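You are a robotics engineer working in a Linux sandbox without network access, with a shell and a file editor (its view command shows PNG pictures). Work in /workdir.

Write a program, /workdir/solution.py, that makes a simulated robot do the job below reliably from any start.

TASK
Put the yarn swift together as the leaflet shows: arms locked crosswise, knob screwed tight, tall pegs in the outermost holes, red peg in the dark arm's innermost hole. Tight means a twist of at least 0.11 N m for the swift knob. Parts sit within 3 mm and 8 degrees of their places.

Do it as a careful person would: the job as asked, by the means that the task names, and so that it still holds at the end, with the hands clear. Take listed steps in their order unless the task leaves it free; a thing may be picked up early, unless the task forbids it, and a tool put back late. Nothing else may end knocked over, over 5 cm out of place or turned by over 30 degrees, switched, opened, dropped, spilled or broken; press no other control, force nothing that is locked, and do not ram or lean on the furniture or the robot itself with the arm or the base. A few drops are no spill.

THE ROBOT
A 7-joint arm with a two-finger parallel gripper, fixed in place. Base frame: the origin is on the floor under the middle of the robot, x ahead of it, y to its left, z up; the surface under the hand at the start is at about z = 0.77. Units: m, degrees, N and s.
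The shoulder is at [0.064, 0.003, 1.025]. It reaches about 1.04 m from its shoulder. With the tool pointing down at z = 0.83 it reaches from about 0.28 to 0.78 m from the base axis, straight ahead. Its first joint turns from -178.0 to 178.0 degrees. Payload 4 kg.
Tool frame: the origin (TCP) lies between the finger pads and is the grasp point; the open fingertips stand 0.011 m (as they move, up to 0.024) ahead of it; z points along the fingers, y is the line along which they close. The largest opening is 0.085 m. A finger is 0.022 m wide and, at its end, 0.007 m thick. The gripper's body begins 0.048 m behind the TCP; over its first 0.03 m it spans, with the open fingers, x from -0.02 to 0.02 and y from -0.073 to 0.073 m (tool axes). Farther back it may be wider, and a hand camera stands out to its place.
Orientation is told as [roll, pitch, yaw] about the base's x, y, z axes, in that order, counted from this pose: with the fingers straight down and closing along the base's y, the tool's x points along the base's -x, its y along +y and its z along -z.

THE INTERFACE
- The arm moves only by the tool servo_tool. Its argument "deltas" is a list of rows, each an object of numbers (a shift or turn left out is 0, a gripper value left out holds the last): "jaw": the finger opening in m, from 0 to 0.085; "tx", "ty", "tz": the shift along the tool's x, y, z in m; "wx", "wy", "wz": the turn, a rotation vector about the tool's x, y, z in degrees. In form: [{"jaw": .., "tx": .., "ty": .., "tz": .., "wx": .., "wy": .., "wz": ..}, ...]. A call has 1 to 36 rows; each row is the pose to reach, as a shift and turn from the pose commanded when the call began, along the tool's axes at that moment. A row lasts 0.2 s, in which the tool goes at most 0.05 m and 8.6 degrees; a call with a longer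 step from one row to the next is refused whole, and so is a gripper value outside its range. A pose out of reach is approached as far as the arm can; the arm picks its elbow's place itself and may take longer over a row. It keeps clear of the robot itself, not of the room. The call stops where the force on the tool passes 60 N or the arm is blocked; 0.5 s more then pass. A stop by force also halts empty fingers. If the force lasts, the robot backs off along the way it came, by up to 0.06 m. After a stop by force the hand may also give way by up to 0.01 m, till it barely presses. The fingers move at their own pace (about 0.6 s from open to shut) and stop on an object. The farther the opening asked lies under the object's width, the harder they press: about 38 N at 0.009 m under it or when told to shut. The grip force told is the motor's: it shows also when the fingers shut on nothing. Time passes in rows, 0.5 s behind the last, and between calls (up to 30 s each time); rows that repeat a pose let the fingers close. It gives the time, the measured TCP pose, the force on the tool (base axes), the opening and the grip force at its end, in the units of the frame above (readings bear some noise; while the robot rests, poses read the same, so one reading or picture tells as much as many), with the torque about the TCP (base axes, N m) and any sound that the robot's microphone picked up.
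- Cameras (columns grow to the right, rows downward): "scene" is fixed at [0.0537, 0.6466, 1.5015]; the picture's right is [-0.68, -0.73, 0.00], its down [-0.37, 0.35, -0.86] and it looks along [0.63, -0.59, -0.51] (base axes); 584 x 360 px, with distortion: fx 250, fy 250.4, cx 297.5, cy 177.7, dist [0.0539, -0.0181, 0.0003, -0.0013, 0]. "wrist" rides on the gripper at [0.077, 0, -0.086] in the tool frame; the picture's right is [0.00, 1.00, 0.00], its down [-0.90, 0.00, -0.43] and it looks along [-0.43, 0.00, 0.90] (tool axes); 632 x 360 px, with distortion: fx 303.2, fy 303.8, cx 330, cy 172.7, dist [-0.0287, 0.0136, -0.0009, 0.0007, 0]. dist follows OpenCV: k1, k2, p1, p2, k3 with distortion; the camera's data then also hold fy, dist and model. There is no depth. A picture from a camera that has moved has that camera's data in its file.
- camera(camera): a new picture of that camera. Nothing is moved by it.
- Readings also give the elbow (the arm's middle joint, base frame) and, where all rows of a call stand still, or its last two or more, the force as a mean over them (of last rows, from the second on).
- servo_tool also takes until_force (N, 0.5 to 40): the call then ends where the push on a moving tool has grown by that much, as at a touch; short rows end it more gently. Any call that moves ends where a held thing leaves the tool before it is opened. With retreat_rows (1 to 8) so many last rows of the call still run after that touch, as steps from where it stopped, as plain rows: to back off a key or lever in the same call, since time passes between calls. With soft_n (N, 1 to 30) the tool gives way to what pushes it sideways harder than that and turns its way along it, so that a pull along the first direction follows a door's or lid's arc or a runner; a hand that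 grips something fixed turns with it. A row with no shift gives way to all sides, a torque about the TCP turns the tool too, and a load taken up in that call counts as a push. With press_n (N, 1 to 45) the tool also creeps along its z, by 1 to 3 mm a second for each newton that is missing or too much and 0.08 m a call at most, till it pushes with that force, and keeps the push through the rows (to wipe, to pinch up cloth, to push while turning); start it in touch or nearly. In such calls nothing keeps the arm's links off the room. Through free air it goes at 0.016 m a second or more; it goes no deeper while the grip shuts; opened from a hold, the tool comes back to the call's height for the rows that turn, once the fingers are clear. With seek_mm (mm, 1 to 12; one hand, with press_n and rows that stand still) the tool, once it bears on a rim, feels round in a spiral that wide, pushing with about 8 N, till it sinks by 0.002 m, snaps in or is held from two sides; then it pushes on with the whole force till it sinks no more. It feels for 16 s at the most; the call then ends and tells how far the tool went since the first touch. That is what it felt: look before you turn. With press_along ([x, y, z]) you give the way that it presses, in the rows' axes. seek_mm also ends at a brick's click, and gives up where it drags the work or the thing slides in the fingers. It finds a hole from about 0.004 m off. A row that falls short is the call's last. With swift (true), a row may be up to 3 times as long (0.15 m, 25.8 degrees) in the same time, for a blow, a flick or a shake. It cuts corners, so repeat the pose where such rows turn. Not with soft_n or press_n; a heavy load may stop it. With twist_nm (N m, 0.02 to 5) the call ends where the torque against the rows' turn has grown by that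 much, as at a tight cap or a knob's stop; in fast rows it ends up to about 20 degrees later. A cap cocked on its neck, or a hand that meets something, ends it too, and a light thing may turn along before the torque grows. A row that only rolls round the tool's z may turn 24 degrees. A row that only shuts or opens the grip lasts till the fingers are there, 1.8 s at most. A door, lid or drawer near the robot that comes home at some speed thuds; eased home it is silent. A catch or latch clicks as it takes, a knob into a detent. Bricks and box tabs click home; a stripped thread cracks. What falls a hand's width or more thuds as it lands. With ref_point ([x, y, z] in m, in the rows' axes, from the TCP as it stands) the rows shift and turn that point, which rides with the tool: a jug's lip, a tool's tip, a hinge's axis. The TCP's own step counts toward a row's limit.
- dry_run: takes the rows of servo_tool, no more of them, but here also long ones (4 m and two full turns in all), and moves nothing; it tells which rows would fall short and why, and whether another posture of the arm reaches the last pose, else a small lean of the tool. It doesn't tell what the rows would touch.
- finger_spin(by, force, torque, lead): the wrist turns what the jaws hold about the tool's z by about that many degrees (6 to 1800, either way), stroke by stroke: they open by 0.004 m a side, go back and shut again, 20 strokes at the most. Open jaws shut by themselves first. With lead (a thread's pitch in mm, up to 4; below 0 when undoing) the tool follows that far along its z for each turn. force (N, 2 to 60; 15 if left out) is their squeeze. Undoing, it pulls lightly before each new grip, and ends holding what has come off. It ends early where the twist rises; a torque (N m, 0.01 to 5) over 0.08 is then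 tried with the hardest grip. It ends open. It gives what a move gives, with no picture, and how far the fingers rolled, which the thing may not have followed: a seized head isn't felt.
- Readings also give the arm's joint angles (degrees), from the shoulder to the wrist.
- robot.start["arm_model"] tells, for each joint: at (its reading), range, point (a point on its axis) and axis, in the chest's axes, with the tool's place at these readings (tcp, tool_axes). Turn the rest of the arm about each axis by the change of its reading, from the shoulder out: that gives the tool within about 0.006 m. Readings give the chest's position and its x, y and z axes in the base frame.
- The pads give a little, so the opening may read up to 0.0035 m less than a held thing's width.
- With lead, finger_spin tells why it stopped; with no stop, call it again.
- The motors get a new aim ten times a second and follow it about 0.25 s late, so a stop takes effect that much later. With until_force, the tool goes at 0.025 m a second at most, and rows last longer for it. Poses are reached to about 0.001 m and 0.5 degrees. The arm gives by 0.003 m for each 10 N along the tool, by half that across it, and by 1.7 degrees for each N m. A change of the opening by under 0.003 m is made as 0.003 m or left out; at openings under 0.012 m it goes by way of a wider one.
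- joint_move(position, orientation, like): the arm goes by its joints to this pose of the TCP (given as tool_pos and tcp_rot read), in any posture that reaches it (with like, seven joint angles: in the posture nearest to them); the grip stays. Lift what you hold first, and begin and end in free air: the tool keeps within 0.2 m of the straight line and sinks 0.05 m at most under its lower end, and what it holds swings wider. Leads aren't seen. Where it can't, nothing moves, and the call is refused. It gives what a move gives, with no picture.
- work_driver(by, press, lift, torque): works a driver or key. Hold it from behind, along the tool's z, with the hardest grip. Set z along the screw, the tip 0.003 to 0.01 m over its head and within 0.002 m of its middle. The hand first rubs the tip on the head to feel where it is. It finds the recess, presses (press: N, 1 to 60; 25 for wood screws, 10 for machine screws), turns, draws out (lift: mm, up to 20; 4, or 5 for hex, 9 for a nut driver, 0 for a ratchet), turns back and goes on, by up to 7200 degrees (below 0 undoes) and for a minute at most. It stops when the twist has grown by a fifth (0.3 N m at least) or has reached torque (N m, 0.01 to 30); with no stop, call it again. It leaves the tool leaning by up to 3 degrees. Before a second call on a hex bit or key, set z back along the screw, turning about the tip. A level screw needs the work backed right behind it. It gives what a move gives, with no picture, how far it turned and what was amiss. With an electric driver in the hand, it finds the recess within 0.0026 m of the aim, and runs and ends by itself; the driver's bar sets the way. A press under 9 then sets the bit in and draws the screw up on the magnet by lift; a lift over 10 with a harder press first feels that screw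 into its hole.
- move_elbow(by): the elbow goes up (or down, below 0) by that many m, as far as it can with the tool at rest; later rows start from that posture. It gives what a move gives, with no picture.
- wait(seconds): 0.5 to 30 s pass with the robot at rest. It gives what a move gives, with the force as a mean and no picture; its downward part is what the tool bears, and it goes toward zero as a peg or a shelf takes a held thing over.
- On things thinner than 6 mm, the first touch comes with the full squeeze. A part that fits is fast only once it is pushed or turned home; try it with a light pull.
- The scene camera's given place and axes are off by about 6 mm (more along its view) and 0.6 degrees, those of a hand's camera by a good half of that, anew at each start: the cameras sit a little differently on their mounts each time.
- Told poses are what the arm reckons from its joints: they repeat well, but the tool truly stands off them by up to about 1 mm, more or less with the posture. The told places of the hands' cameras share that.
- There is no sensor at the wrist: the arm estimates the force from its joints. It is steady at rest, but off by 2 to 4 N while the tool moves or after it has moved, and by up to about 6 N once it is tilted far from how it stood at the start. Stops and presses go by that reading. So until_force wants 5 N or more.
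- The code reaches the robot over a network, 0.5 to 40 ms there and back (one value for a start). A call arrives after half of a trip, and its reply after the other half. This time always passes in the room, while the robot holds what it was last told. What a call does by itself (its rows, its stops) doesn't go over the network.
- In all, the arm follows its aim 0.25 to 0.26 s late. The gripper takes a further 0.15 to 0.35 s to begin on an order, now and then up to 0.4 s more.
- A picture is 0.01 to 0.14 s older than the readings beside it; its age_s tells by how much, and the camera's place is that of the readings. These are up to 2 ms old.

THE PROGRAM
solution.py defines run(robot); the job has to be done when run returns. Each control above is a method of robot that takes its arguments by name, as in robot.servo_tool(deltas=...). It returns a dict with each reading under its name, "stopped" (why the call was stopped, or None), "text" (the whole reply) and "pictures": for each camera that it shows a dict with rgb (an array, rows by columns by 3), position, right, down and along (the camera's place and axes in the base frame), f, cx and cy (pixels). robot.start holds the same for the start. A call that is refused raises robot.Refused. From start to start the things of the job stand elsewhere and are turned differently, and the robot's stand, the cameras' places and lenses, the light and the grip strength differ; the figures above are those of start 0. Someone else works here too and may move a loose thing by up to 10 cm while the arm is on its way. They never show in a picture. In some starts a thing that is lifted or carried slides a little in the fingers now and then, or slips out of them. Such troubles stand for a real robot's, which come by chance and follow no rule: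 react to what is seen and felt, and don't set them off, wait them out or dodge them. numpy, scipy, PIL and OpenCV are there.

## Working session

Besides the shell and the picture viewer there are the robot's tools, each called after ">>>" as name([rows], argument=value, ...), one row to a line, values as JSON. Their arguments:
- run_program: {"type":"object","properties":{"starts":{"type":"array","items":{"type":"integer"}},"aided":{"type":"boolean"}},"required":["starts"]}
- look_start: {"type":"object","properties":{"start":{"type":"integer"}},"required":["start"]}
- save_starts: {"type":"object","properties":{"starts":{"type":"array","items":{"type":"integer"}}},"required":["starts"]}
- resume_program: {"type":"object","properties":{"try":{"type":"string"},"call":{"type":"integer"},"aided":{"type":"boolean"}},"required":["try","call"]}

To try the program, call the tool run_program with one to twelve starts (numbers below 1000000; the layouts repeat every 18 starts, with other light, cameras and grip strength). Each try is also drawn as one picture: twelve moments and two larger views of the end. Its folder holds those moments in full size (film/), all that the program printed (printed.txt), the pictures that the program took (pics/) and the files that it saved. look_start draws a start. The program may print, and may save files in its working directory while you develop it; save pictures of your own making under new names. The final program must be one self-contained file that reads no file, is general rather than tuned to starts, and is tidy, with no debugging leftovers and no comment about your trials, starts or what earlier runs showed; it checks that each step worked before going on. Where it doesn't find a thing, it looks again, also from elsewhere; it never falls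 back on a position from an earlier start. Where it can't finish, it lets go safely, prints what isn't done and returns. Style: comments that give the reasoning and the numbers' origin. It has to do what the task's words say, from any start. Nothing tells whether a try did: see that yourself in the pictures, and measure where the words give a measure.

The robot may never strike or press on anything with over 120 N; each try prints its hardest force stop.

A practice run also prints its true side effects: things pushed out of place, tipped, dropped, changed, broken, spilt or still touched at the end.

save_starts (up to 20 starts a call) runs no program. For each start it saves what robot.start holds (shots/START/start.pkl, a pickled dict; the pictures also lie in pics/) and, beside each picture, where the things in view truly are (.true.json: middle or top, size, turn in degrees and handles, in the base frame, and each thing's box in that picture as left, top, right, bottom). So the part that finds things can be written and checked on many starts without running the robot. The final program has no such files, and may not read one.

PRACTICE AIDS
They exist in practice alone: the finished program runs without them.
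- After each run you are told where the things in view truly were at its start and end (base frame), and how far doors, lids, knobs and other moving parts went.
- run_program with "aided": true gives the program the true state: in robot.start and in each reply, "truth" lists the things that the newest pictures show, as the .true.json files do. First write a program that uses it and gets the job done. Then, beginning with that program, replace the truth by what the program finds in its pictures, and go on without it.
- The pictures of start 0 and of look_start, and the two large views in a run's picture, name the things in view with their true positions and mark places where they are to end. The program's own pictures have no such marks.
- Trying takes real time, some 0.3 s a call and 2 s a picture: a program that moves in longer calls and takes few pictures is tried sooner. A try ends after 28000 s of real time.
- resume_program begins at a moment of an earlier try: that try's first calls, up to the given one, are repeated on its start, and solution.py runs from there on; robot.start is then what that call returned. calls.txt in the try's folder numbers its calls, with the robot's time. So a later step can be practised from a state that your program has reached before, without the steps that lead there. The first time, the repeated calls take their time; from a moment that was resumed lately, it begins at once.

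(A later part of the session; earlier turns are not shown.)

```bash
cd /workdir && cat src/f_job.py
```

```text
# ---------------------------------------------------------------- the job

PLAY = 0.018                              # how much wider than a part the fingers open
TIGHT = 0.2                               # N m: well over the 0.11 asked, about what the foot holds against
THREAD = 1.25                             # the spindle's pitch, mm
SLANT = 50                                # the pitch for taking a lying part; it is then upright at -40
STEEPEST = 48                             # the most that the tool may lean while its part is upright


def grasp(part, yaw, pitch):
    """The tool's pose, in the part's axes, for holding it from above.

    An arm is taken 36 mm from its middle, so that the camera sees its bore and the fingers end up
    beside the other arm. A pitched finger's corner hangs lower, which the last term makes up for.
    """
    bite = min((part.shape.height - part.pinch) / 2, 0.016)
    height = part.pinch + bite + 0.011 * abs(np.sin(np.radians(pitch)))
    tool = tool_frame([*0.036 * part.is_arm * unit(yaw), height], yaw, pitch)
    return nudged(tool, [0, 0, bite - fingertip(part.width), 0, 0, 0])


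def side_grasp(part, pose, yaw, pitch, share=0.57):
    """The tool's pose, in the base frame, for holding a toppled part at that share of its height.

    The fingers' lowest corners stop 1.5 mm short of the part's lower side.
    """
    spot = carry(pose, share * part.shape.height * UP)
    spot[2] = max(spot[2] - part.shape.radius, pose[2, 3] - part.shape.depth(tilt(pose))) + 1.5 * MM
    return nudged(tool_frame(spot, yaw, pitch), [0.011 * np.sign(pitch), 0, -fingertip(part.width), 0, 0, 0])


def can_stand(grip):
    """Whether a part that is held so can be brought upright."""
    return tilt(grip) > 180 - STEEPEST


def laying_pitch(grip):
    """The tool's pitch at which a part that is held so lies level."""
    return wrap(bearing(grip[[0, 2], 2]), 180)


def holds(part):
    """(tool pose, cost) for each way to take the part as it is. The fingers should close level."""
    if not toppled(part.pose):
        # Pitching the fingers away from the robot adds reach, so it is done only where needed.
        for yaw, more in itertools.product(range(0, 360, 180 if part.is_arm else 10), (0, 8, 16)):
            tool = part.pose @ grasp(part, yaw, part.pitch + more)
            yield tool, more / 6 + 10 * abs(tool[2, 1])
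        return
    for yaw in bearing(part.pose[:3, 2]) + np.arange(0, 360, 10):
        for pitch, share in ((SLANT, 0.57), (25, 0.57), (0, 0.57), (0, 0.4), (0, 0.72)):
            tool = side_grasp(part, part.pose, yaw, pitch, share)
            grip = inverse(tool) @ part.pose
            # The pads have to lie along its axis. Under a pitch of -45 the camera would meet the board.
            if abs(grip[1, 2]) < 0.05 and (can_stand(grip) or -45 < laying_pitch(grip) < 30):
                cost = 3 * (not can_stand(grip)) + 3 * abs(share - 0.57) + pitch / 100
                yield tool, cost
                # Swung round the part's axis, the hand reaches 4 cm farther, but has to bite less deep.
                for swing in (-8, 8):
                    shallower = (part.width + PLAY) / 2 * np.sin(np.radians(abs(swing))) + MM
                    yield nudged(part.pose @ frame(yaw=swing) @ inverse(grip), [0, 0, -shallower, 0, 0, 0]), cost + 8


def repeats(tool, failed):
    """How many of the failed tool poses lie within 25 degrees and 4 cm: a new try should differ from them."""
    return sum(np.all(np.abs(tool - other)[:3] < [0.4, 0.4, 0.4, 0.04]) for other in failed)


def clear_of(part):
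    """How far the hand rises till its fingertips are well over the part."""
    return max(part.shape.height - part.pinch + 0.02, 0.055)


class Job:
    def __init__(self, robot):
        self.robot = robot
        self.hand = Hand(robot)
        self.bench = Bench(self.hand)
        self.swift = self.bench.swift
        self.disc, self.light_arm, self.dark_arm, self.collar, self.knob, *self.pegs = self.bench.parts
        self.calibrated = self.tight = False

    def work(self):
        """Does whatever is still to do, from the way things stand."""
        hand, bench = self.hand, self.bench
        if not self.calibrated:
            self.get_ready()
        # A part still in the fingers is kept only if it can be put in place at once.
        if hand.held and not (can_stand(hand.grip) and bench.refind_swift()):
            self.set_down(hand.held.pose)
        if not hand.held:
            bench.find([self.swift, *bench.loose()])
            bench.require([self.swift])
        if bench.board is None:
            bench.require(bench.parts)
            bench.mark_board()
        for part in bench.parts:
            while part.seat is None:
                if not hand.held:
                    self.take(self.handiest(part))
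                self.put(hand.held)
            if part is self.knob and not self.tight:
                self.tighten()
                bench.before_pegs = bench.overview()
        self.inspect()

    def get_ready(self):
        """Brings the arm into its working posture, and calibrates the camera on the foot."""
        self.hand.unwind()
        self.bench.find([self.swift])
        self.bench.require([self.swift])
        if not len(self.bench.backdrop):
            self.bench.mark_backdrop()
        self.bench.calibrate()
        self.calibrated = True

    def awkwardness(self, part):
        """A function that rates a tool pose at the part: by things near the hand, reach, and the wrist's joints."""
        points = hand_points(part.width + PLAY)
        crowding = self.bench.crowding(points, but=[part])

        def rate(pose):
            poses = [pose, raised(pose, clear_of(part))]
            short = max(np.abs(within_reach(p) - p).max() for p in poses)
            swing, bend, turn = wrist_joints(within_reach(pose))
            turn = max(turn, abs(angles(pose)[3] - outward(pose[:3, 3])))
            # The last joint ends at 175 degrees, and a wrist that is nearly straight or swung far round flips over.
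            strain = turn / 500 + max(turn - 158, 0) + (max(25 - bend, 0) + max(swing - 100, 0)) / 4
            return crowding(poses) + 5 * self.bench.buried(carry(pose, points)) + short / MM + strain
        return rate

    # -- picking up

    def handiest(self, part):
        """Of like parts, one that stands comes first. The one nearest to the swift is at the free end of the row."""
        alike = [p for p in self.bench.loose() if p.shape is part.shape and p.pose is not None]
        if not alike:
            self.bench.require([part])
        return min(alike, key=lambda p: (toppled(p.pose), apart(p.pose, self.swift.pose)))

    def take(self, part):
        """Gets the part into a hold in which it can be brought upright."""
        self.pick(part)
        if not can_stand(self.hand.grip):
            self.set_down(self.turned_on_board(part))
            self.pick(part)
        if not can_stand(self.hand.grip):
            raise Setback(f"the {part.name} cannot be brought upright")

    def turned_on_board(self, part):
        """Where to lay the held part on the peg board so that it can be taken at a slant."""
        self.bench.refind_swift()         # the cross turns at a touch
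        grip, places = self.hand.grip, []
        for x, y, yaw in itertools.product((0, 0.025, 0.05), (-0.03, 0, 0.03), range(0, 360, 15)):
            level = tool_frame((0, 0, 0), yaw, laying_pitch(grip)) @ grip
            places.append(frame(carry(self.bench.board, [x, y, part.shape.radius]) - centre(part.shape, level)) @ level)
        rate, crowding = self.awkwardness(part), self.bench.crowding(filling(part.shape))
        return min(places, key=lambda pose: crowding([pose]) + apart(pose, self.bench.board)
                   + rate(pose @ inverse(grip)) + rate(side_grasp(part, pose, bearing(pose[:3, 2]), SLANT)))

    def best_hold(self, part):
        """(cost, tool pose) of the best way to take the part."""
        rate, failed = self.awkwardness(part), [tool for _, tool in part.misses]
        return min(((rate(tool) + cost + repeats(tool, failed), tool) for tool, cost in holds(part)),
                   key=lambda h: h[0])

    def pick(self, part):
        """Picks the part up, looking at it from just above and once more before the fingers close."""
        hand, bench = self.hand, self.bench
        hand.relax()
        if bench.has_cross() and part.pose[2, 3] < TABLE + HUB:
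            self.make_room(part)
        part.upset = True                 # once the hand has been near, it may have fallen
        _, tool = self.best_hold(part)
        hold = inverse(part.pose) @ tool
        part.misses += ((part.pose, tool),)         # till the fingers hold it
        bench.travel(raised(part.pose @ hold, clear_of(part)), jaw=part.width + PLAY)
        bench.follow(part, [hand.look()])
        hand.move(raised(part.pose @ hold, clear_of(part)), part.pose @ hold, step=0.02, until_force=10)
        bench.follow(part, [hand.look()])
        if apart(hand.pose, part.pose @ hold) > 1.5 * MM:
            hand.move(part.pose @ hold)
        hand.go(jaw=0, rest=2)
        if abs(hand.jaw - part.width) > 4 * MM:
            raise Setback(f"the fingers did not close on the {part.name}")
        hand.held, hand.grip, part.misses = part, inverse(hand.pose) @ part.pose, ()
        hand.move(raised(hand.aim, 0.04), step=0.015)
        if toppled(part.pose):
            bench.sidestep()

    # -- the cross's bearing

    def cross_misfit(self):
        """A function that rates a bearing: on the diagonal the cross needs least depth, and it should touch nothing."""
        cross = np.vstack([carry(frame(0.06 * UP, yaw), filling(LIGHT_ARM)[::9]) for yaw in (0, 90)])
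        seated = [part for part in self.bench.parts if part.seat is not None]
        crowding = self.bench.crowding(cross, but=[self.swift, self.dark_arm, *seated], scale=0.02)
        return lambda yaw: crowding([frame(self.swift.pose[:3, 3], yaw)]) + (wrap(yaw - 45, 90) / 20) ** 2

    def lay_out_cross(self):
        self.bench.cross = min(range(20, 71, 2), key=self.cross_misfit())
        self.swift.pose = frame(self.swift.pose[:3, 3], self.bench.cross)

    def make_room(self, part):
        """Turns the cross off a part that has got under it, and later back to the diagonal."""
        start, misfit, costs = self.swift.pose, self.cross_misfit(), {}
        for turn in range(-49, 50, 7):
            self.swift.pose = start @ frame(yaw=turn)
            costs[turn] = self.best_hold(part)[0] + misfit(bearing(self.swift.pose[:2, 0])) / 2 + bool(turn)
        self.swift.pose = start
        if turn := min(costs, key=costs.get):
            self.turn_cross(turn)

    def turn_cross(self, turn):
        """Leads the cross round with the fingers as a loose fork, set between two holes of an arm."""
        hand, bench, arm = self.hand, self.bench, self.light_arm

        def arc(side):
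            fork = frame([*0.084 * unit(side), arm.seated]) @ grasp(arm, side, 0)
            return [self.swift.pose @ frame(yaw=yaw) @ fork for yaw in np.linspace(0, turn, 8)]

        rate = self.awkwardness(arm)
        side = min(range(0, 360, 90), key=lambda side: sum(map(rate, arc(side))))
        bench.travel(raised(arc(side)[0], clear_of(arm)), jaw=arm.width + 6 * MM)
        bench.follow(self.swift, [hand.look()])
        # The search for the cross is centred midway, so that it is found wherever the hand is stopped.
        bench.cross = bearing(self.swift.pose[:2, 0]) + turn / 2
        hand.move(raised(arc(side)[0], clear_of(arm)), *arc(side), step=0.01, until_force=10)
        self.swift.pose, bench.cross = self.swift.pose @ frame(yaw=turn), bench.cross + turn / 2
        hand.move(raised(hand.aim, clear_of(arm)), step=0.02)
        bench.follow(self.swift, [hand.look()])

    # -- putting in place

    def seats(self, part):
        """The poses, in the swift's axes, that would do for the part."""
        if part.is_arm:
            return [frame(part.seated * UP, yaw + 90 * (part is self.dark_arm)) for yaw in (0, 180)]
        spots = [np.zeros(2)]
        if part.shape is RED_PEG:
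            spots = [Bar.HOLES[3] * unit(yaw) for yaw in (90, 270)]
        elif part.shape is TALL_PEG:
            # The far holes come first, so that no peg is carried over another.
            taken = [p.seat[:2, 3] for p in self.pegs if p.seat is not None]
            free = [spot for spot in (Bar.HOLES[-1] * unit(yaw) for yaw in range(0, 360, 90))
                    if all(np.linalg.norm(spot - other) > 0.01 for other in taken)]
            spots = [max(free, key=lambda spot: apart(self.swift.pose @ frame([*spot, 0]), part.pose))]
        return [frame([*spot, part.seated], yaw) for spot in spots for yaw in range(0, 360, 10)]

    def sight(self, part, seat, views):
        """Where the seat is now. The arms have play on the spindle, so a hole is found by its own arm."""
        if not part.is_peg:
            return self.swift.pose @ seat
        arm = self.light_arm if abs(seat[0, 3]) > abs(seat[1, 3]) else self.dark_arm
        pose = fit(views, arm.shape, self.swift.pose @ arm.seat, [0.3, 0.3, 0, 0, 0, 1], self.bench.bodies(but=[arm]))
        return pose @ inverse(arm.seat) @ seat

    def put(self, part):
        """Lowers the held part into its seat, lets go and checks it. The knob stays between the open fingers."""
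        hand, bench = self.hand, self.bench
        if part is self.light_arm:
            self.lay_out_cross()
        rate = self.awkwardness(part)

        def cost(seat):
            tool = self.swift.pose @ seat @ inverse(hand.grip)
            return rate(tool) + repeats(tool, part.snags)

        def holding(height):
            return raised(goal, height) @ inverse(hand.grip)

        seat = min(self.seats(part), key=cost)
        goal, depth = self.swift.pose @ seat, part.entry - part.seated

        # The part and its seat are measured in one picture, till they are in line within a third
        # of the 2 mm that the chamfers make up for.
        bench.travel(holding(depth + 0.035))
        for _ in range(4):
            view = hand.look()
            bench.follow(self.swift, [view], shift=0 if part.is_peg else 3)     # an arm's end shows only the turn
            goal = self.sight(part, seat, [view])
            if np.linalg.norm((hand.pose @ hand.grip - raised(goal, depth + 0.004))[:3, 3]) < 1.2 * MM:
                break
            hand.move(holding(depth + 0.004), step=0.015)
        free = hand.go(holding(depth + 0.003), holding(part.let_go - MM), step=0.004,
                       until_force=7 if part.is_peg else 15)
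        height = (hand.pose @ hand.grip - goal)[2, 3]
        # 4.5 mm is half the lowest ledge that could stop a part. Under a peg that misses, the arm's
        # end dips by more than that, so there any push at all means a miss.
        if height > part.let_go + 4.5 * MM or (part.is_peg and not free):
            raise Setback(f"the {part.name} did not go down to its seat")
        # A long part that misses may swing aside in the fingers instead of stopping the hand.
        if (part.is_peg or part.is_arm) and not self.sits(part, raised(seat, height), [hand.look(at_load=False)]):
            raise Setback(f"the {part.name} missed its place")
        self.release(part)
        bench.set_seat(part, seat)
        if part is not self.knob:
            hand.move(raised(hand.aim, clear_of(part)), step=0.02)
            self.check(part, [hand.look()])

    def set_down(self, pose):
        """Sets the held part down gently, out of the way of the job."""
        hand, part = self.hand, self.hand.held
        self.bench.travel(raised(pose, 0.04) @ inverse(hand.grip))
        hand.look()
        hand.go(*(raised(pose, height) @ inverse(hand.grip) for height in (0.025, 0)), step=0.004, until_force=7)
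        self.release(part)
        part.pose = pose
        hand.move(raised(hand.aim, clear_of(part)), step=0.02)

    def release(self, part):
        self.hand.held = None
        self.hand.go(jaw=part.width + PLAY, rest=2)

    def sits(self, part, seat, views):
        """Whether the pictures show the part in that seat. Seen aslant, one that stands too high seems shifted."""
        goal, others = self.sight(part, seat, views), self.bench.bodies(but=[part])
        pose = fit(views, part.shape, goal, [1, 1, 0, 1, 1, 1], others, reaches=(6, 4, 2, 1.5))
        return support(views, part.shape, pose, others) > SEEN and tilt(pose) < 5 and apart(pose, goal) < 2 * MM

    def check(self, part, views, heights=(0,)):
        """Makes sure that the part is at one of these heights over its seat, if need be from two more sides."""
        place = self.swift.pose @ part.seat
        spot = place[:2, 3]
        for side in (0, 0.05, -0.05):
            if side:
                views = [self.bench.look_from(vantage(spot + side * unit(outward(spot) + 90), 1.02))]
                self.bench.follow(self.swift, views)
            if any(self.sits(part, raised(part.seat, height), views) for height in heights):
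                return
        self.bench.set_seat(part, None)
        part.pose = place
        raise Setback(f"the {part.name} is not in its place")

    # -- the knob

    def tighten(self):
        """Screws the knob down with the tool on the spindle's axis; it takes about six turns."""
        hand, knob = self.hand, self.knob
        place = self.swift.pose[:3, 3] + (knob.seated + knob.let_go) * UP
        hold = frame(place) @ grasp(knob, outward(place), 0)
        if np.linalg.norm((hand.pose - hold)[:3, 3]) > 0.01 or tilt(hand.pose) < 170:
            self.bench.travel(raised(hold, clear_of(knob)), jaw=knob.width + PLAY)
        hand.move(hold, step=0.01)
        for sunk in np.minimum(np.arange(1, 6) * 2.3 * THREAD * MM, knob.let_go):      # a call makes about 2.3 turns
            stopped = hand.read(self.robot.finger_spin(by=1200, force=15, torque=TIGHT, lead=THREAD))
            if stopped:
                break
            # The strokes let the hand creep by millimetres, so it is put back beside the sinking knob.
            hand.move(frame(raised(hold, -sunk)[:3, 3] - hand.aim[:3, 3]) @ hand.aim)
        hand.move(raised(hand.aim, clear_of(knob)), step=0.02)
        hand.relax()
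        view = hand.look()
        self.bench.follow(self.swift, [view])
        if not (stopped and "torque asked" in stopped and self.sits(knob, knob.seat, [view])):
            self.check(knob, [view], heights=(0, knob.let_go))
            raise Setback("the knob is not tight")
        self.tight = True

    # -- the end

    def inspect(self):
        """Looks at the whole swift from high above, which also leaves the hand clear of it."""
        spot = self.swift.pose[:2, 3]
        views = [self.bench.look_from(vantage(spot * share, 1.1)) for share in (1.15, 0.8)]
        self.bench.follow(self.swift, views)
        for part in self.pegs:
            self.check(part, views)

    def back_off(self):
        """Takes the hand up from the things, with whatever it holds."""
        hand = self.hand
        if hand.held:
            hand.held.snags += (hand.pose,)
        else:
            hand.go(jaw=min(hand.jaw + PLAY, 0.085), rest=2)
        hand.go(within_reach(raised(hand.aim, max(0.99 - hand.aim[2, 3], 0))), step=0.015)

    def undone(self):
        steps = [f"put the {part.name} in place" for part in self.bench.parts if part.seat is None]
        return steps + ["screw the knob tight"] * (not self.tight)


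def run(robot):
    job, mishaps = Job(robot), (Setback, robot.Refused)
    setbacks = collections.Counter()      # by the number of steps left, so that each step gets its six tries
    while max(setbacks.values(), default=0) < 6:
        try:
            if setbacks:
                job.back_off()
            job.work()
            print("The swift is put together.")
            return
        except mishaps as setback:
            print(f"Setback: {setback}.")
            setbacks[len(job.undone())] += 1
    with contextlib.suppress(*mishaps):
        job.back_off()
        if job.hand.held:
            job.set_down(job.hand.held.pose)
    with contextlib.suppress(*mishaps):
        job.back_off()
    print(f"Not done: {'; '.join(job.undone() or ['check the finished swift'])}.")
```

```bash
cd /workdir && cat src/d_hand.py; cat dev/lib.py; cat dev/hooks.py
```

```text
# ---------------------------------------------------------------- the arm and its hand

SHOULDER = np.array([0.064, 0.003, 1.025])
UPPER_ARM, FOREARM, HAND = 0.421, 0.314, 0.31      # shoulder to elbow to wrist to TCP, by the arm's model


class Setback(Exception):
    """A step did not work out. It may be tried again after a fresh look."""


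def outward(place):
    """The yaw that has the camera on the side away from the robot and the last joint in mid-range."""
    return bearing(place) + 180


def angles(pose):
    """A tool pose's place, yaw, pitch and roll. The yaw is counted so that the last joint never winds up."""
    roll, pitch, yaw = Rotation.from_matrix(pose[:3, :3] * [-1, 1, -1]).as_euler("xyz", degrees=True)
    middle = outward(pose[:3, 3])
    return np.r_[pose[:3, 3], middle + wrap(yaw - middle), pitch, roll]


def route(corners, step):
    """Tool poses from the first corner through the others, no more than step and 7.5 degrees apart.

    That is within a row's limit. They run in arcs round the robot: a chord would bring the upper
    arm upright, where the joints flip.
    """
    polar = [np.r_[np.hypot(*q[:2]), bearing(q), q[2:]] for q in map(angles, corners)]
    poses = []
    for here, goal in zip(polar, polar[1:]):
        run = goal - here
        if abs(wrap(run[3])) < 20:
            run[3] = wrap(run[3])
        length = np.linalg.norm(run[:3] * [1, np.radians(max(here[0], goal[0])), 1])
        count = int(max(length / step, np.linalg.norm(run[3:]) / 7.5)) + 1
        poses += [tool_frame([*q[0] * unit(q[1]), q[2]], *q[3:]) for q in np.linspace(here, here + run, count + 1)[1:]]
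    return poses


def forearm(wrist):
    """The forearm's axes, z along it, with the elbow up and the wrist at this place from the shoulder."""
    span = np.linalg.norm(wrist)
    dip = np.arccos(wrist[2] / span) + np.arccos((span ** 2 + FOREARM ** 2 - UPPER_ARM ** 2) / (2 * span * FOREARM))
    return frame(yaw=bearing(wrist), pitch=np.degrees(dip))[:3, :3]


def wrist_place(pose):
    return pose[:3, 3] - HAND * pose[:3, 2] - SHOULDER


def wrist_joints(pose):
    """How far the last three joints stand from their middles at a pose within reach."""
    turn = Rotation.from_matrix(forearm(wrist_place(pose)).T @ pose[:3, :3])
    return np.abs(wrap(turn.as_euler("ZYZ", degrees=True) + [0, 0, 180]))


def within_reach(pose, stretch=0.72):
    """The pose, tilted outward and shifted level as far as the arm needs to reach it.

    The wrist stays within stretch of the shoulder and 0.22 m off the first joint's axis, and bends
    by 110 of its 117 degrees at most.
    """
    for _ in range(2):
        wrist = wrist_place(pose)
        way, up = unit(bearing(wrist)), wrist[2]
        out = np.clip(way @ wrist[:2], 0.22, np.sqrt(stretch ** 2 - up ** 2))
        bend = np.arccos(pose[:3, 2] @ forearm(np.r_[out * way, up])[:, 2])
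        pose = frame([*out * way - wrist[:2], 0]) @ pose
        pose[:3, :3] = cv2.Rodrigues(max(bend - np.radians(110), 0) * np.array([way[1], -way[0], 0]))[0] @ pose[:3, :3]
    return pose


def hand_points(jaw):
    """Points on the outside of the fingers, the wrist and the camera, in the tool's axes, by the given measures."""
    fingers = [(x, side * y, z)
               for z in np.arange(fingertip(jaw), -0.09, -0.01) for side in (-1, 1)
               for x in np.array([-1, 1]) * np.interp(z, [-0.048, -0.02], [0.02, 0.011])
               for y in np.linspace(jaw / 2, finger_back(jaw, z), 3)]
    wrist = [ring(0, 0.045, z)[0] for z in np.arange(-0.07, -0.31, -0.03)]
    camera = list(itertools.product((0.05, 0.065, 0.08, 0.095), (-0.02, 0, 0.02), (-0.07, -0.1)))
    return np.vstack([fingers, *wrist, camera])


class Hand:
    """Moves the tool to poses in the base frame, and knows what it holds."""

    def __init__(self, robot):
        self.robot = robot
        self.held = self.grip = None      # the part in the fingers, and its pose in the tool
        self.read(robot.start)
        self.mount = inverse(self.pose) @ told_eye(robot.start["pictures"]["wrist"])

    def read(self, reply):
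        """Takes in a reply's readings, and returns why the call was stopped."""
        roll, pitch, yaw = reply["tcp_rot"]
        self.aim = self.pose = tool_frame(reply["tool_pos"], yaw, pitch, roll)
        self.jaw, self.joints = reply["gripper_width"], reply["joint angles"]
        if self.held and self.jaw < self.held.width - 5 * MM:        # more than the pads' 3.5 mm of give
            lost, self.held = self.held, None
            lost.pose = self.pose @ self.grip
            raise Setback(f"the {lost.name} slipped out of the fingers")
        return reply.get("stopped")

    def bulk(self, jaw=0.0):
        """Points on the hand, opened at least that wide, and in what it holds, in the tool's axes."""
        load = [carry(self.grip, filling(self.held.shape)[::3])] if self.held else []
        return np.vstack([hand_points(max(self.jaw, jaw)), *load])

    def go(self, *goals, step=0.035, jaw=None, rest=1, **stops):
        """Moves through the goals, and tells whether it got there without being stopped."""
        poses = route([self.aim, *goals], step) if goals else [self.aim]
        poses += poses[-1:] * rest
        for first in range(0, len(poses), 20):      # 20 rows turn by less than a half turn
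            batch, rows = poses[first:first + 20], []
            for pose in batch:
                move = inverse(self.aim) @ pose
                numbers = np.r_[move[:3, 3], Rotation.from_matrix(move[:3, :3]).as_rotvec(degrees=True)]
                rows.append(dict(zip(("tx", "ty", "tz", "wx", "wy", "wz"), numbers.tolist())))
            if jaw is not None:
                rows[0]["jaw"] = float(jaw)
            reply = self.robot.servo_tool(deltas=rows, **stops)
            if self.read(reply) or "out of reach" in reply["text"]:
                return False
            # Rows count from the commanded pose, which isn't told. It is reckoned along, and drawn a
            # third of the way to the measured pose, so that neither drift nor joint friction takes over.
            error = inverse(batch[-1]) @ self.pose
            self.aim = nudged(batch[-1], np.r_[error[:3, 3], Rotation.from_matrix(error[:3, :3]).as_rotvec()] / 3)
        return True

    def move(self, *goals, **options):
        """A move that should meet nothing."""
        if not self.go(*goals, **options):
            raise Setback("the arm was stopped on its way")

    def unwind(self):
        """Brings the arm into the posture with the elbow up and the wrist's joints in mid-range."""
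        place = [0.45, np.clip(self.pose[1, 3], -0.15, 0.15), 1.12]
        self.go(frame(place - self.pose[:3, 3]) @ self.pose, jaw=0.085)
        self.read(self.robot.joint_move(position=[0.45, 0, 1.12], orientation=[0, 0, 180],
                                        like=[0, 15, 0, 85, 0, 80, 0]))

    def relax(self):
        """Turns the first and the last joint back from their ends, and lifts an elbow that has sunk sideways."""
        if abs(self.joints[0] - bearing(self.pose[:2, 3])) > 75:
            self.unwind()
        if abs(self.joints[6]) > 163:
            place, (yaw, pitch, roll) = np.split(angles(self.aim), 2)
            self.move(*(within_reach(tool_frame(place, yaw - turn, pitch, roll), 0.705)
                        for turn in np.linspace(0, self.joints[6], 27)))
        if abs(self.joints[2]) > 25:
            self.read(self.robot.move_elbow(by=0.3))

    def look(self, at_load=True):
        """Takes a picture, and measures in it how the held part sits in the fingers."""
        view = View(self.robot.camera(camera="wrist")["pictures"]["wrist"], self.pose, self.mount, self.jaw)
        if self.held and at_load:
            self.measure_grip(view.from_hand())
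            view.load = [(self.held.shape, self.grip)]
        return view

    def measure_grip(self, view):
        """Finds the held part between the pads, where it can slide down and turn about their normal.

        Only an arm, whose weight hangs beside the pads, turns by itself. The other parts are taken
        to turn only once they have snagged, because the rim of a hole can pass for a peg's tip.
        """
        shape, pads, down, found = self.held.shape, frame([0, 0, 0.012]), -self.pose[2, :3], []
        turns = (0, -4, 4, -9, 9) if self.held.is_arm or self.held.snags else [0]
        slack = [1, 0.5, 1, 0.3, 1, 0.5]
        for out, turn in itertools.product(np.arange(-7.5, 13, 2.5), turns):        # mm, degrees
            start = nudged(pads, [*down * out * MM, 0, np.radians(turn), 0]) @ inverse(pads) @ self.grip
            # A fit reaches only about as far as the next one, so that edges behind the part don't draw it away.
            grip = fit([view], shape, start, slack, reaches=(3, 2, 1.5), axes=pads)
            # A change is believed only if it fits clearly better.
            found.append((support([view], shape, grip) - 0.04 * bool(out) - 0.08 * bool(turn), grip))
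        score, grip = max(found, key=lambda f: f[0])
        if score > SEEN:
            self.grip = fit([view], shape, grip, slack, reaches=(2, 1.5), axes=pads)

import glob,pickle,os,time
for _f in sorted(glob.glob('/workdir/src/[a-z]_*.py')): exec(compile(open(_f).read(),_f,'exec'))
RUNS=sorted(glob.glob('/workdir/runs/01[12]_start*'),key=lambda d:int(d.split('start')[1]))
def sno(d): return int(d.split('start')[1].split('/')[0])
def told_mount(d):
    s=pickle.load(open(f'/workdir/shots/{sno(d)}/start.pkl','rb'))
    r,p,y=s['tcp_rot']; return inverse(tool_frame(s['tool_pos'],y,p,r))@told_eye(s['pictures']['wrist'])
_tm={}
def load(f,cal=True):
    d=os.path.dirname(f); r=pickle.load(open(f,'rb'))
    if d not in _tm: _tm[d]=told_mount(d)
    m=_tm[d]; c=f'/workdir/dev/cal/{sno(d)}.npy'
    v=View(r['pictures']['wrist'],told_eye(r['pictures']['wrist'])@inverse(m),np.load(c) if cal and os.path.exists(c) else m,r.get('gripper_width',0.085))
    tr=r.get('truth',[]); tr=tr['things'] if isinstance(tr,dict) else tr
    v.truth=[t for t in tr if 'size' in t]; v.r=r; v.name=f.replace('/workdir/runs/','')[:-4]; return v
def pic(d,tag,cal=True):
    g=sorted(glob.glob(f'{d}/[0-9][0-9][0-9]_{tag}.pkl')); return load(g[-1],cal) if g else None
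def true(v,name,near=None):
    c=[t for t in v.truth if t['name']==name]
    if not c: return None
    near=v.tool[:3,3] if near is None else near
    return min(c,key=lambda t:np.linalg.norm(np.subtract(t['centre'][:len(near)],near)))
def overlay(v,items,sc=3,crop=None,pad=25,gain=1):
    im=cv2.resize(np.clip(v.rgb[:,:,::-1]*gain,0,255).astype(np.uint8),None,fx=sc,fy=sc,interpolation=cv2.INTER_CUBIC); al=[]
    for it in items:
        _,uv,_,_=v.outline(it[0],it[1],it[2] if len(it)>2 else ()); al.append(uv)
        for x,y in np.round((uv+.5)*sc-.5).astype(int): im[y:y+1+(sc<3),x:x+1+(sc<3)]=(0,255,0)
    if crop:
        al=np.vstack(al); c=(al.min(0)+al.max(0))/2 if len(al) else v.middle
        im=cv2.getRectSubPix(im,(int(crop[0]*sc),int(crop[1]*sc)),tuple(map(float,np.round(c*sc))))
    cv2.putText(im,v.name[4:],(3,12),0,0.4,(0,255,255),1); return im
def sheet(ims,c,o='/workdir/dev/v.png'):
    H=max(i.shape[0] for i in ims);W=max(i.shape[1] for i in ims)
    ims=[np.pad(i,((0,H-i.shape[0]),(0,W-i.shape[1]),(0,0))) for i in ims]
    while len(ims)%c: ims.append(np.zeros_like(ims[0]))
    cv2.imwrite(o,np.vstack([np.hstack(ims[i:i+c]) for i in range(0,len(ims),c)]))
np.set_printoptions(precision=2,suppress=True,linewidth=200)
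def P(run,n):
    d=glob.glob(f'/workdir/runs/{run}')[0]; r=pickle.load(open(f'{d}/{n:03d}_p.pkl','rb')); m=np.load(d+'/mount.npy')
    v=View(r['pictures']['wrist'],tool_frame(r['tool_pos'],*r['tcp_rot'][::-1]),m[1],r['gripper_width']); tr=r.get('truth',[]); tr=tr['things'] if isinstance(tr,dict) else tr
    v.truth=[t for t in tr if 'size' in t]; v.r=r; v.name=f'{os.path.basename(d)}/{n}'; return v


# ======== dev hooks ========
import pickle as _pk, time as _tm, traceback as _tb
np.set_printoptions(precision=2,suppress=True,linewidth=250)
_log=open('log.txt','w'); _S={'truth':[],'t':0,'n':0,'calls':0}
def _L(*a): print(f"[{_S['t']:6.1f} c{_S['calls']} p{_S['n']-1}]",*a,file=_log,flush=True)
_N={'foot':'swift foot','brass disc':'brass bearing disc','light arm':'light swift arm','dark arm':'dark swift arm','white collar':'white collar','knob':'swift knob','tall peg':'tall swift peg','red peg':'short red peg'}
def _err(part,pose):
    c=carry(pose,[0,0,(0.1055 if part.name=='foot' else part.shape.height)/2]); T=[t for t in _S['truth'] if t['name']==_N[part.name]]
    if not T: return 'no truth'
    t=min(T,key=lambda t:np.linalg.norm(c-t['centre'])); s=f"err {np.round((c-t['centre'])*1000,1)} tilt {tilt(pose):.1f}/{t['tilt']}"
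    if part.is_arm: s+=f" yaw {wrap(bearing(pose[:3,0])-t['yaw'],180):.1f}"
    return s
class _Proxy:
    def __init__(s,r): s._r=r; s.start=r.start; s.Refused=r.Refused; s.last=r.start; s.rec=[]
    def __getattr__(s,k):
        def f(**kw):
            r=getattr(s._r,k)(**kw); _S['calls']+=1; _S['t']=r.get('time',_S['t'])
            if k=='camera':
                tr=r.get('truth',[]); tr=tr['things'] if isinstance(tr,dict) else tr; _S['truth']=[t for t in tr if 'size' in t]
                _pk.dump({**{a:b for a,b in s.last.items() if a!='pictures'},**r},open(f"{_S['n']:03d}_p.pkl",'wb')); _S['n']+=1
            else:
                s.last=r
                if r.get('stopped') or 'heard' in r['text'] or 'out of reach' in r['text'] or k!='servo_tool':
                    std=('time','tool_pos','tcp_rot','force','moment','gripper_w','grip_force','joint','elbow','chest','truth','mean f','stopped:')
                    _L('CALL',k,r.get('stopped'),r.get('tool_pos'),r.get('force'),r.get('gripper_width'),[l[:150] for l in r['text'].split('\n') if not l.startswith(std)])
            return r
        return f
def _wrap(cls,name,after=None,before=None):
    g=getattr(cls,name)
    def f(self,*a,**k):
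        if before: before(self,*a,**k)
        r=g(self,*a,**k)
        if after: after(self,r,*a,**k)
        return r
    setattr(cls,name,f)
_sup=support; _last=[0,0]
def support(*a,**k):
    _last[0]=_sup(*a,**k); return _last[0]
_fit=fit
def fit(*a,**k):
    _last[1]=_fit(*a,**k); return _last[1]
def _mg(h,r,v):
    _L('  grip',h.held.name,f'{_sup([v],h.held.shape,h.grip):.2f}',_err(h.held,h.pose@h.grip),'w',h.jaw,'in tool',np.round(h.grip[:3,3]*1000,1))
_wrap(Hand,'measure_grip',_mg)
_fo=Bench.follow
def _follow(b,part,v,**k):
    old=part.pose
    try: _fo(b,part,v,**k)
    finally: _L('  follow',part.name,f'{_sup(v,part.shape,part.pose,b.bodies([part])):.2f}',_err(part,part.pose),'moved',f'{apart(old,part.pose)*1000:.1f} {wrap(bearing(part.pose[:3,0])-bearing(old[:3,0])):.1f}')
Bench.follow=_follow
_wrap(Bench,'candidates',lambda b,r,part,v,m,span:_L('  cand',part.name,len(v),span,' | '.join(f"{s:.2f} {np.round(p[:3,3],3).tolist()} t{tilt(p):.0f}" for s,p in r[:3]),_err(part,r[0][1]) if r else ''))
def _cal(b,r): _L('calibrated',_err(b.swift,b.swift.pose),np.round((b.hand.mount-inverse(tool_frame(b.hand.robot.start['tool_pos'],*b.hand.robot.start['tcp_rot'][::-1]))@told_eye(b.hand.robot.start['pictures']['wrist']))[:3,3]*1000,1)); np.save('mount.npy',np.array([inverse(tool_frame(b.hand.robot.start['tool_pos'],*b.hand.robot.start['tcp_rot'][::-1]))@told_eye(b.hand.robot.start['pictures']['wrist']),b.hand.mount]))
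_wrap(Bench,'calibrate',_cal)
_wrap(Bench,'travel',lambda b,r,goal,jaw=None:_L('  at',np.round(angles(goal),3).tolist(),np.round(b.hand.joints).astype(int).tolist()))
_wrap(Job,'pick',before=lambda j,p:_L('PICK',p.name,np.round(p.pose[:3,3],3).tolist(),f'tilt {tilt(p.pose):.0f} heading {bearing(p.pose[:3,2]):.0f}'))
_wrap(Job,'set_down',before=lambda j,p:_L('SET DOWN',np.round(p[:3,3],3).tolist(),f'tilt {tilt(p):.0f} heading {bearing(p[:3,2]):.0f}'))
_wrap(Job,'turn_cross',before=lambda j,t:_L('TURN',t))
_wrap(Job,'put',before=lambda j,p:_L('PUT',p.name))
_wrap(Job,'lay_out_cross',lambda j,r:_L('cross',bearing(j.swift.pose[:3,0])))
_wrap(Job,'sits',lambda j,r,part,seat,v:_L('  sits',part.name,r,f'{_last[0]:.2f}',_err(part,_last[1]),'off nominal',np.round((_last[1]-j.swift.pose@seat)[:3,3]*1000,1)))
def _rattle(j,r):
    a=j.hand.look(); j.robot.wait(seconds=0.7); b=j.hand.look(); d=np.abs(cv2.blur(grey(a.rgb)/a.bright-grey(b.rgb)/b.bright,(3,3)))*150; _L('RATTLE',(d>8).sum(),(d>15).sum(),f'{d.max():.0f}',[(t['name'][:9],t['tilt']) for t in _S['truth'] if t['tilt']>0 and 'leaf' not in t['name']])
_wrap(Job,'inspect',_rattle)
_si=Setback.__init__
def _sinit(s,*a): _L('SETBACK',*a); _si(s,*a)
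Setback.__init__=_sinit
_run=run
def run(robot):
    t=_tm.process_time(); p=_Proxy(robot)
    try: _run(p)
    except Exception: _L(_tb.format_exc()); raise
    finally: _L('END cpu',_tm.process_time()-t)
```

```bash
cd /workdir && cat runs/039_start63/pics/017_wrist.json; echo; ls runs/039_start63/pics/*wrist.png | wc -l; python - <<'E'
import cv2,numpy as np,glob
fs=sorted(glob.glob('runs/039_start63/pics/*wrist.png'))[1:13]
ims=[cv2.imread(f) for f in fs]
for f,i in zip(fs,ims): cv2.putText(i,f[-13:-10],(5,20),0,0.7,(0,255,255),2)
ims=[cv2.resize(i,None,fx=.7,fy=.7,interpolation=cv2.INTER_AREA) for i in ims]
cv2.imwrite('dev/v.png',np.vstack([np.hstack(ims[k:k+3]) for k in range(0,12,3)]))
E
sed -n 1,30p dev/h8.py; ls runs | tail -30
```

```text
{"position": [0.4352, 0.0664, 1.109], "right": [0.1516, -0.9885, -0.0007], "down": [-0.9864, -0.1513, 0.0642], "along": [-0.0635, -0.0091, -0.998], "f": 303.2, "cx": 330.0, "cy": 172.7, "fy": 303.8, "dist": [-0.0287, 0.0136, -0.0009, 0.0007, 0], "model": "radial", "age_s": 0.03}
67
from g4 import *
def test(run,nb,ns,t,spot,wide=False):
    V=[P(run,n) for n in ns]; B=[P(run,nb+k) for k in range(3)]
    b,part=bench_of(V,t,B); b.before_pegs=B; t0=time.time()
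    if b.swift.pose is not None: b.mark_backdrop()
    c=b.candidates(part,V,*((np.array([.55,0]),.6) if wide else (np.array(spot),.14)))
    print(run,ns,[(round(float(s),2),np.round(centre(part.shape,p),3).tolist()) for s,p in c[:3]],f'{time.time()-t0:.0f}s',flush=True)
T=lambda c,k:{'name':'tall swift peg','centre':c,'tilt':k}
import sys
if sys.argv[1]=='0':
    test('035_start12',57,(62,63,64),T([.755,.034,.778],90),None,True)
    test('035_start12',57,(173,174,175),T([.755,.034,.778],90),(.726,.44))
else:
    W=wides('035_start15'); print(W)
    test('035_start15',W[3][0] if len(W)>3 else 0,(88,89,90),T([.684,.145,.895],0),(.684,.145))
033_start44
033_start45
033_start46
033_start47
033_start48
034_start48
035_start12
035_start15
035_start3
035_start5
036_start48
037_start49
037_start50
037_start51
037_start52
037_start53
037_start54
037_start55
037_start56
037_start57
037_start66
038_start48
039_start58
039_start59
039_start60
039_start61
039_start62
039_start63
039_start64
039_start65
```

View /workdir/dev/v.png

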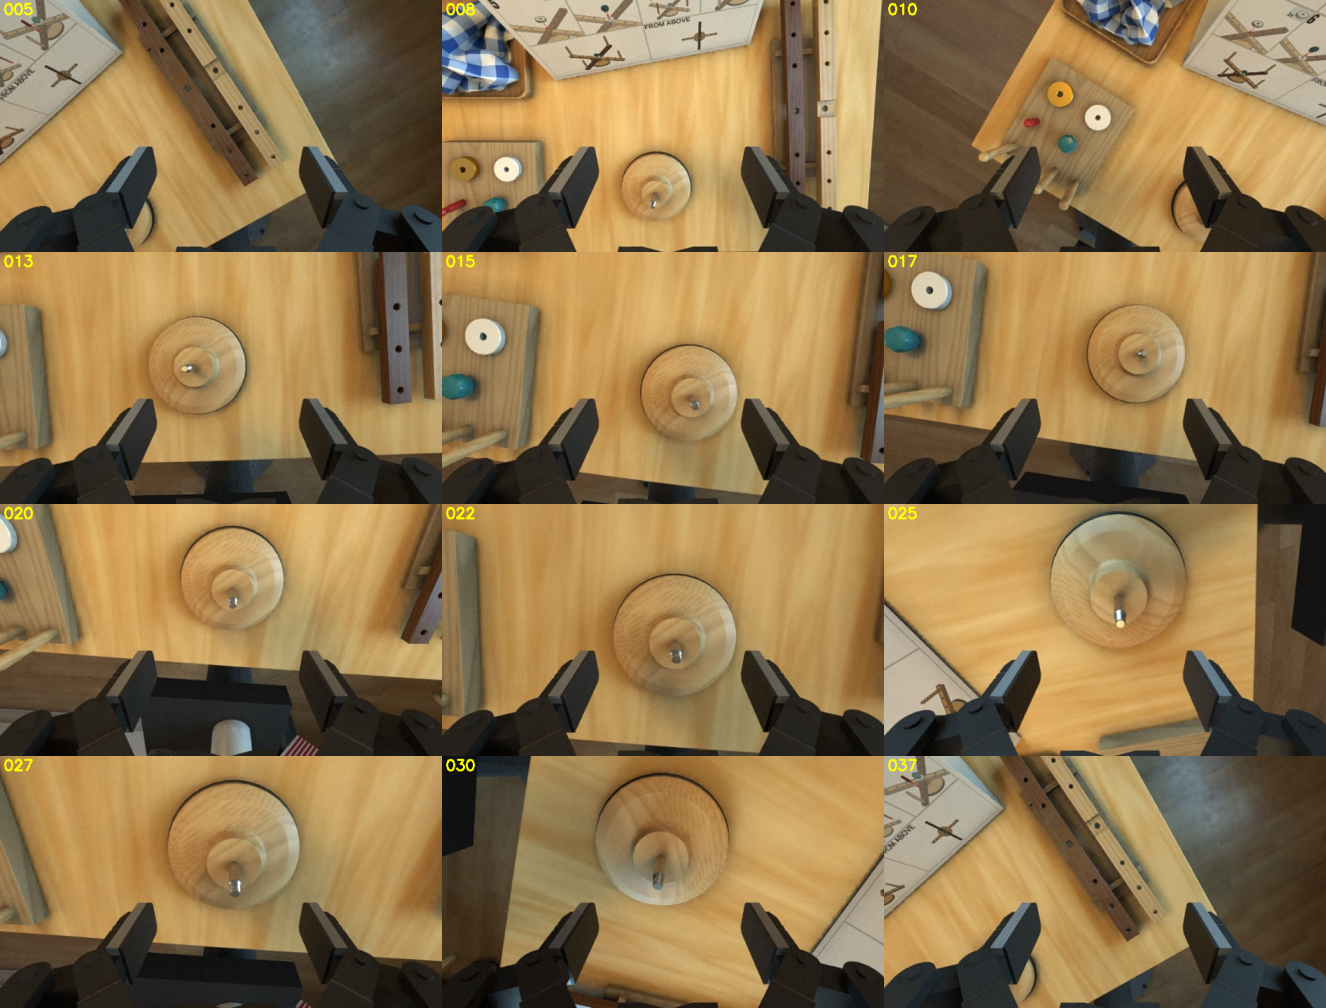

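>>> save_starts(starts=[58,59,60,61,62,63,64,65])

```text
shots/58: start.pkl, pics/000_scene.true.json, pics/000_wrist.true.json
shots/59: start.pkl, pics/000_scene.true.json, pics/000_wrist.true.json
shots/60: start.pkl, pics/000_scene.true.json, pics/000_wrist.true.json
shots/61: start.pkl, pics/000_scene.true.json, pics/000_wrist.true.json
shots/62: start.pkl, pics/000_scene.true.json, pics/000_wrist.true.json
shots/63: start.pkl, pics/000_scene.true.json, pics/000_wrist.true.json
shots/64: start.pkl, pics/000_scene.true.json, pics/000_wrist.true.json
shots/65: start.pkl, pics/000_scene.true.json, pics/000_wrist.true.json
```

```bash
cd /workdir && ls shots; ls shots/0; ls runs/037_start49/pics | head -30; ls runs/033_start44 | head; ls runs/033_start44/pics | head -5
```

```text
0
1
10
11
12
13
14
15
16
17
2
3
4
5
58
59
6
60
61
62
63
64
65
7
8
9
pics
start.pkl
000_scene.json
000_scene.png
000_wrist.json
000_wrist.png
005_wrist.json
005_wrist.png
008_wrist.json
008_wrist.png
010_wrist.json
010_wrist.png
013_wrist.json
013_wrist.png
015_wrist.json
015_wrist.png
017_wrist.json
017_wrist.png
020_wrist.json
020_wrist.png
022_wrist.json
022_wrist.png
025_wrist.json
025_wrist.png
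027_wrist.json
027_wrist.png
030_wrist.json
030_wrist.png
035_wrist.json
035_wrist.png
038_wrist.json
038_wrist.png
calls.txt
film
film.png
pics
printed.txt
solution.py
000_scene.json
000_scene.png
000_wrist.json
000_wrist.png
005_wrist.json
```

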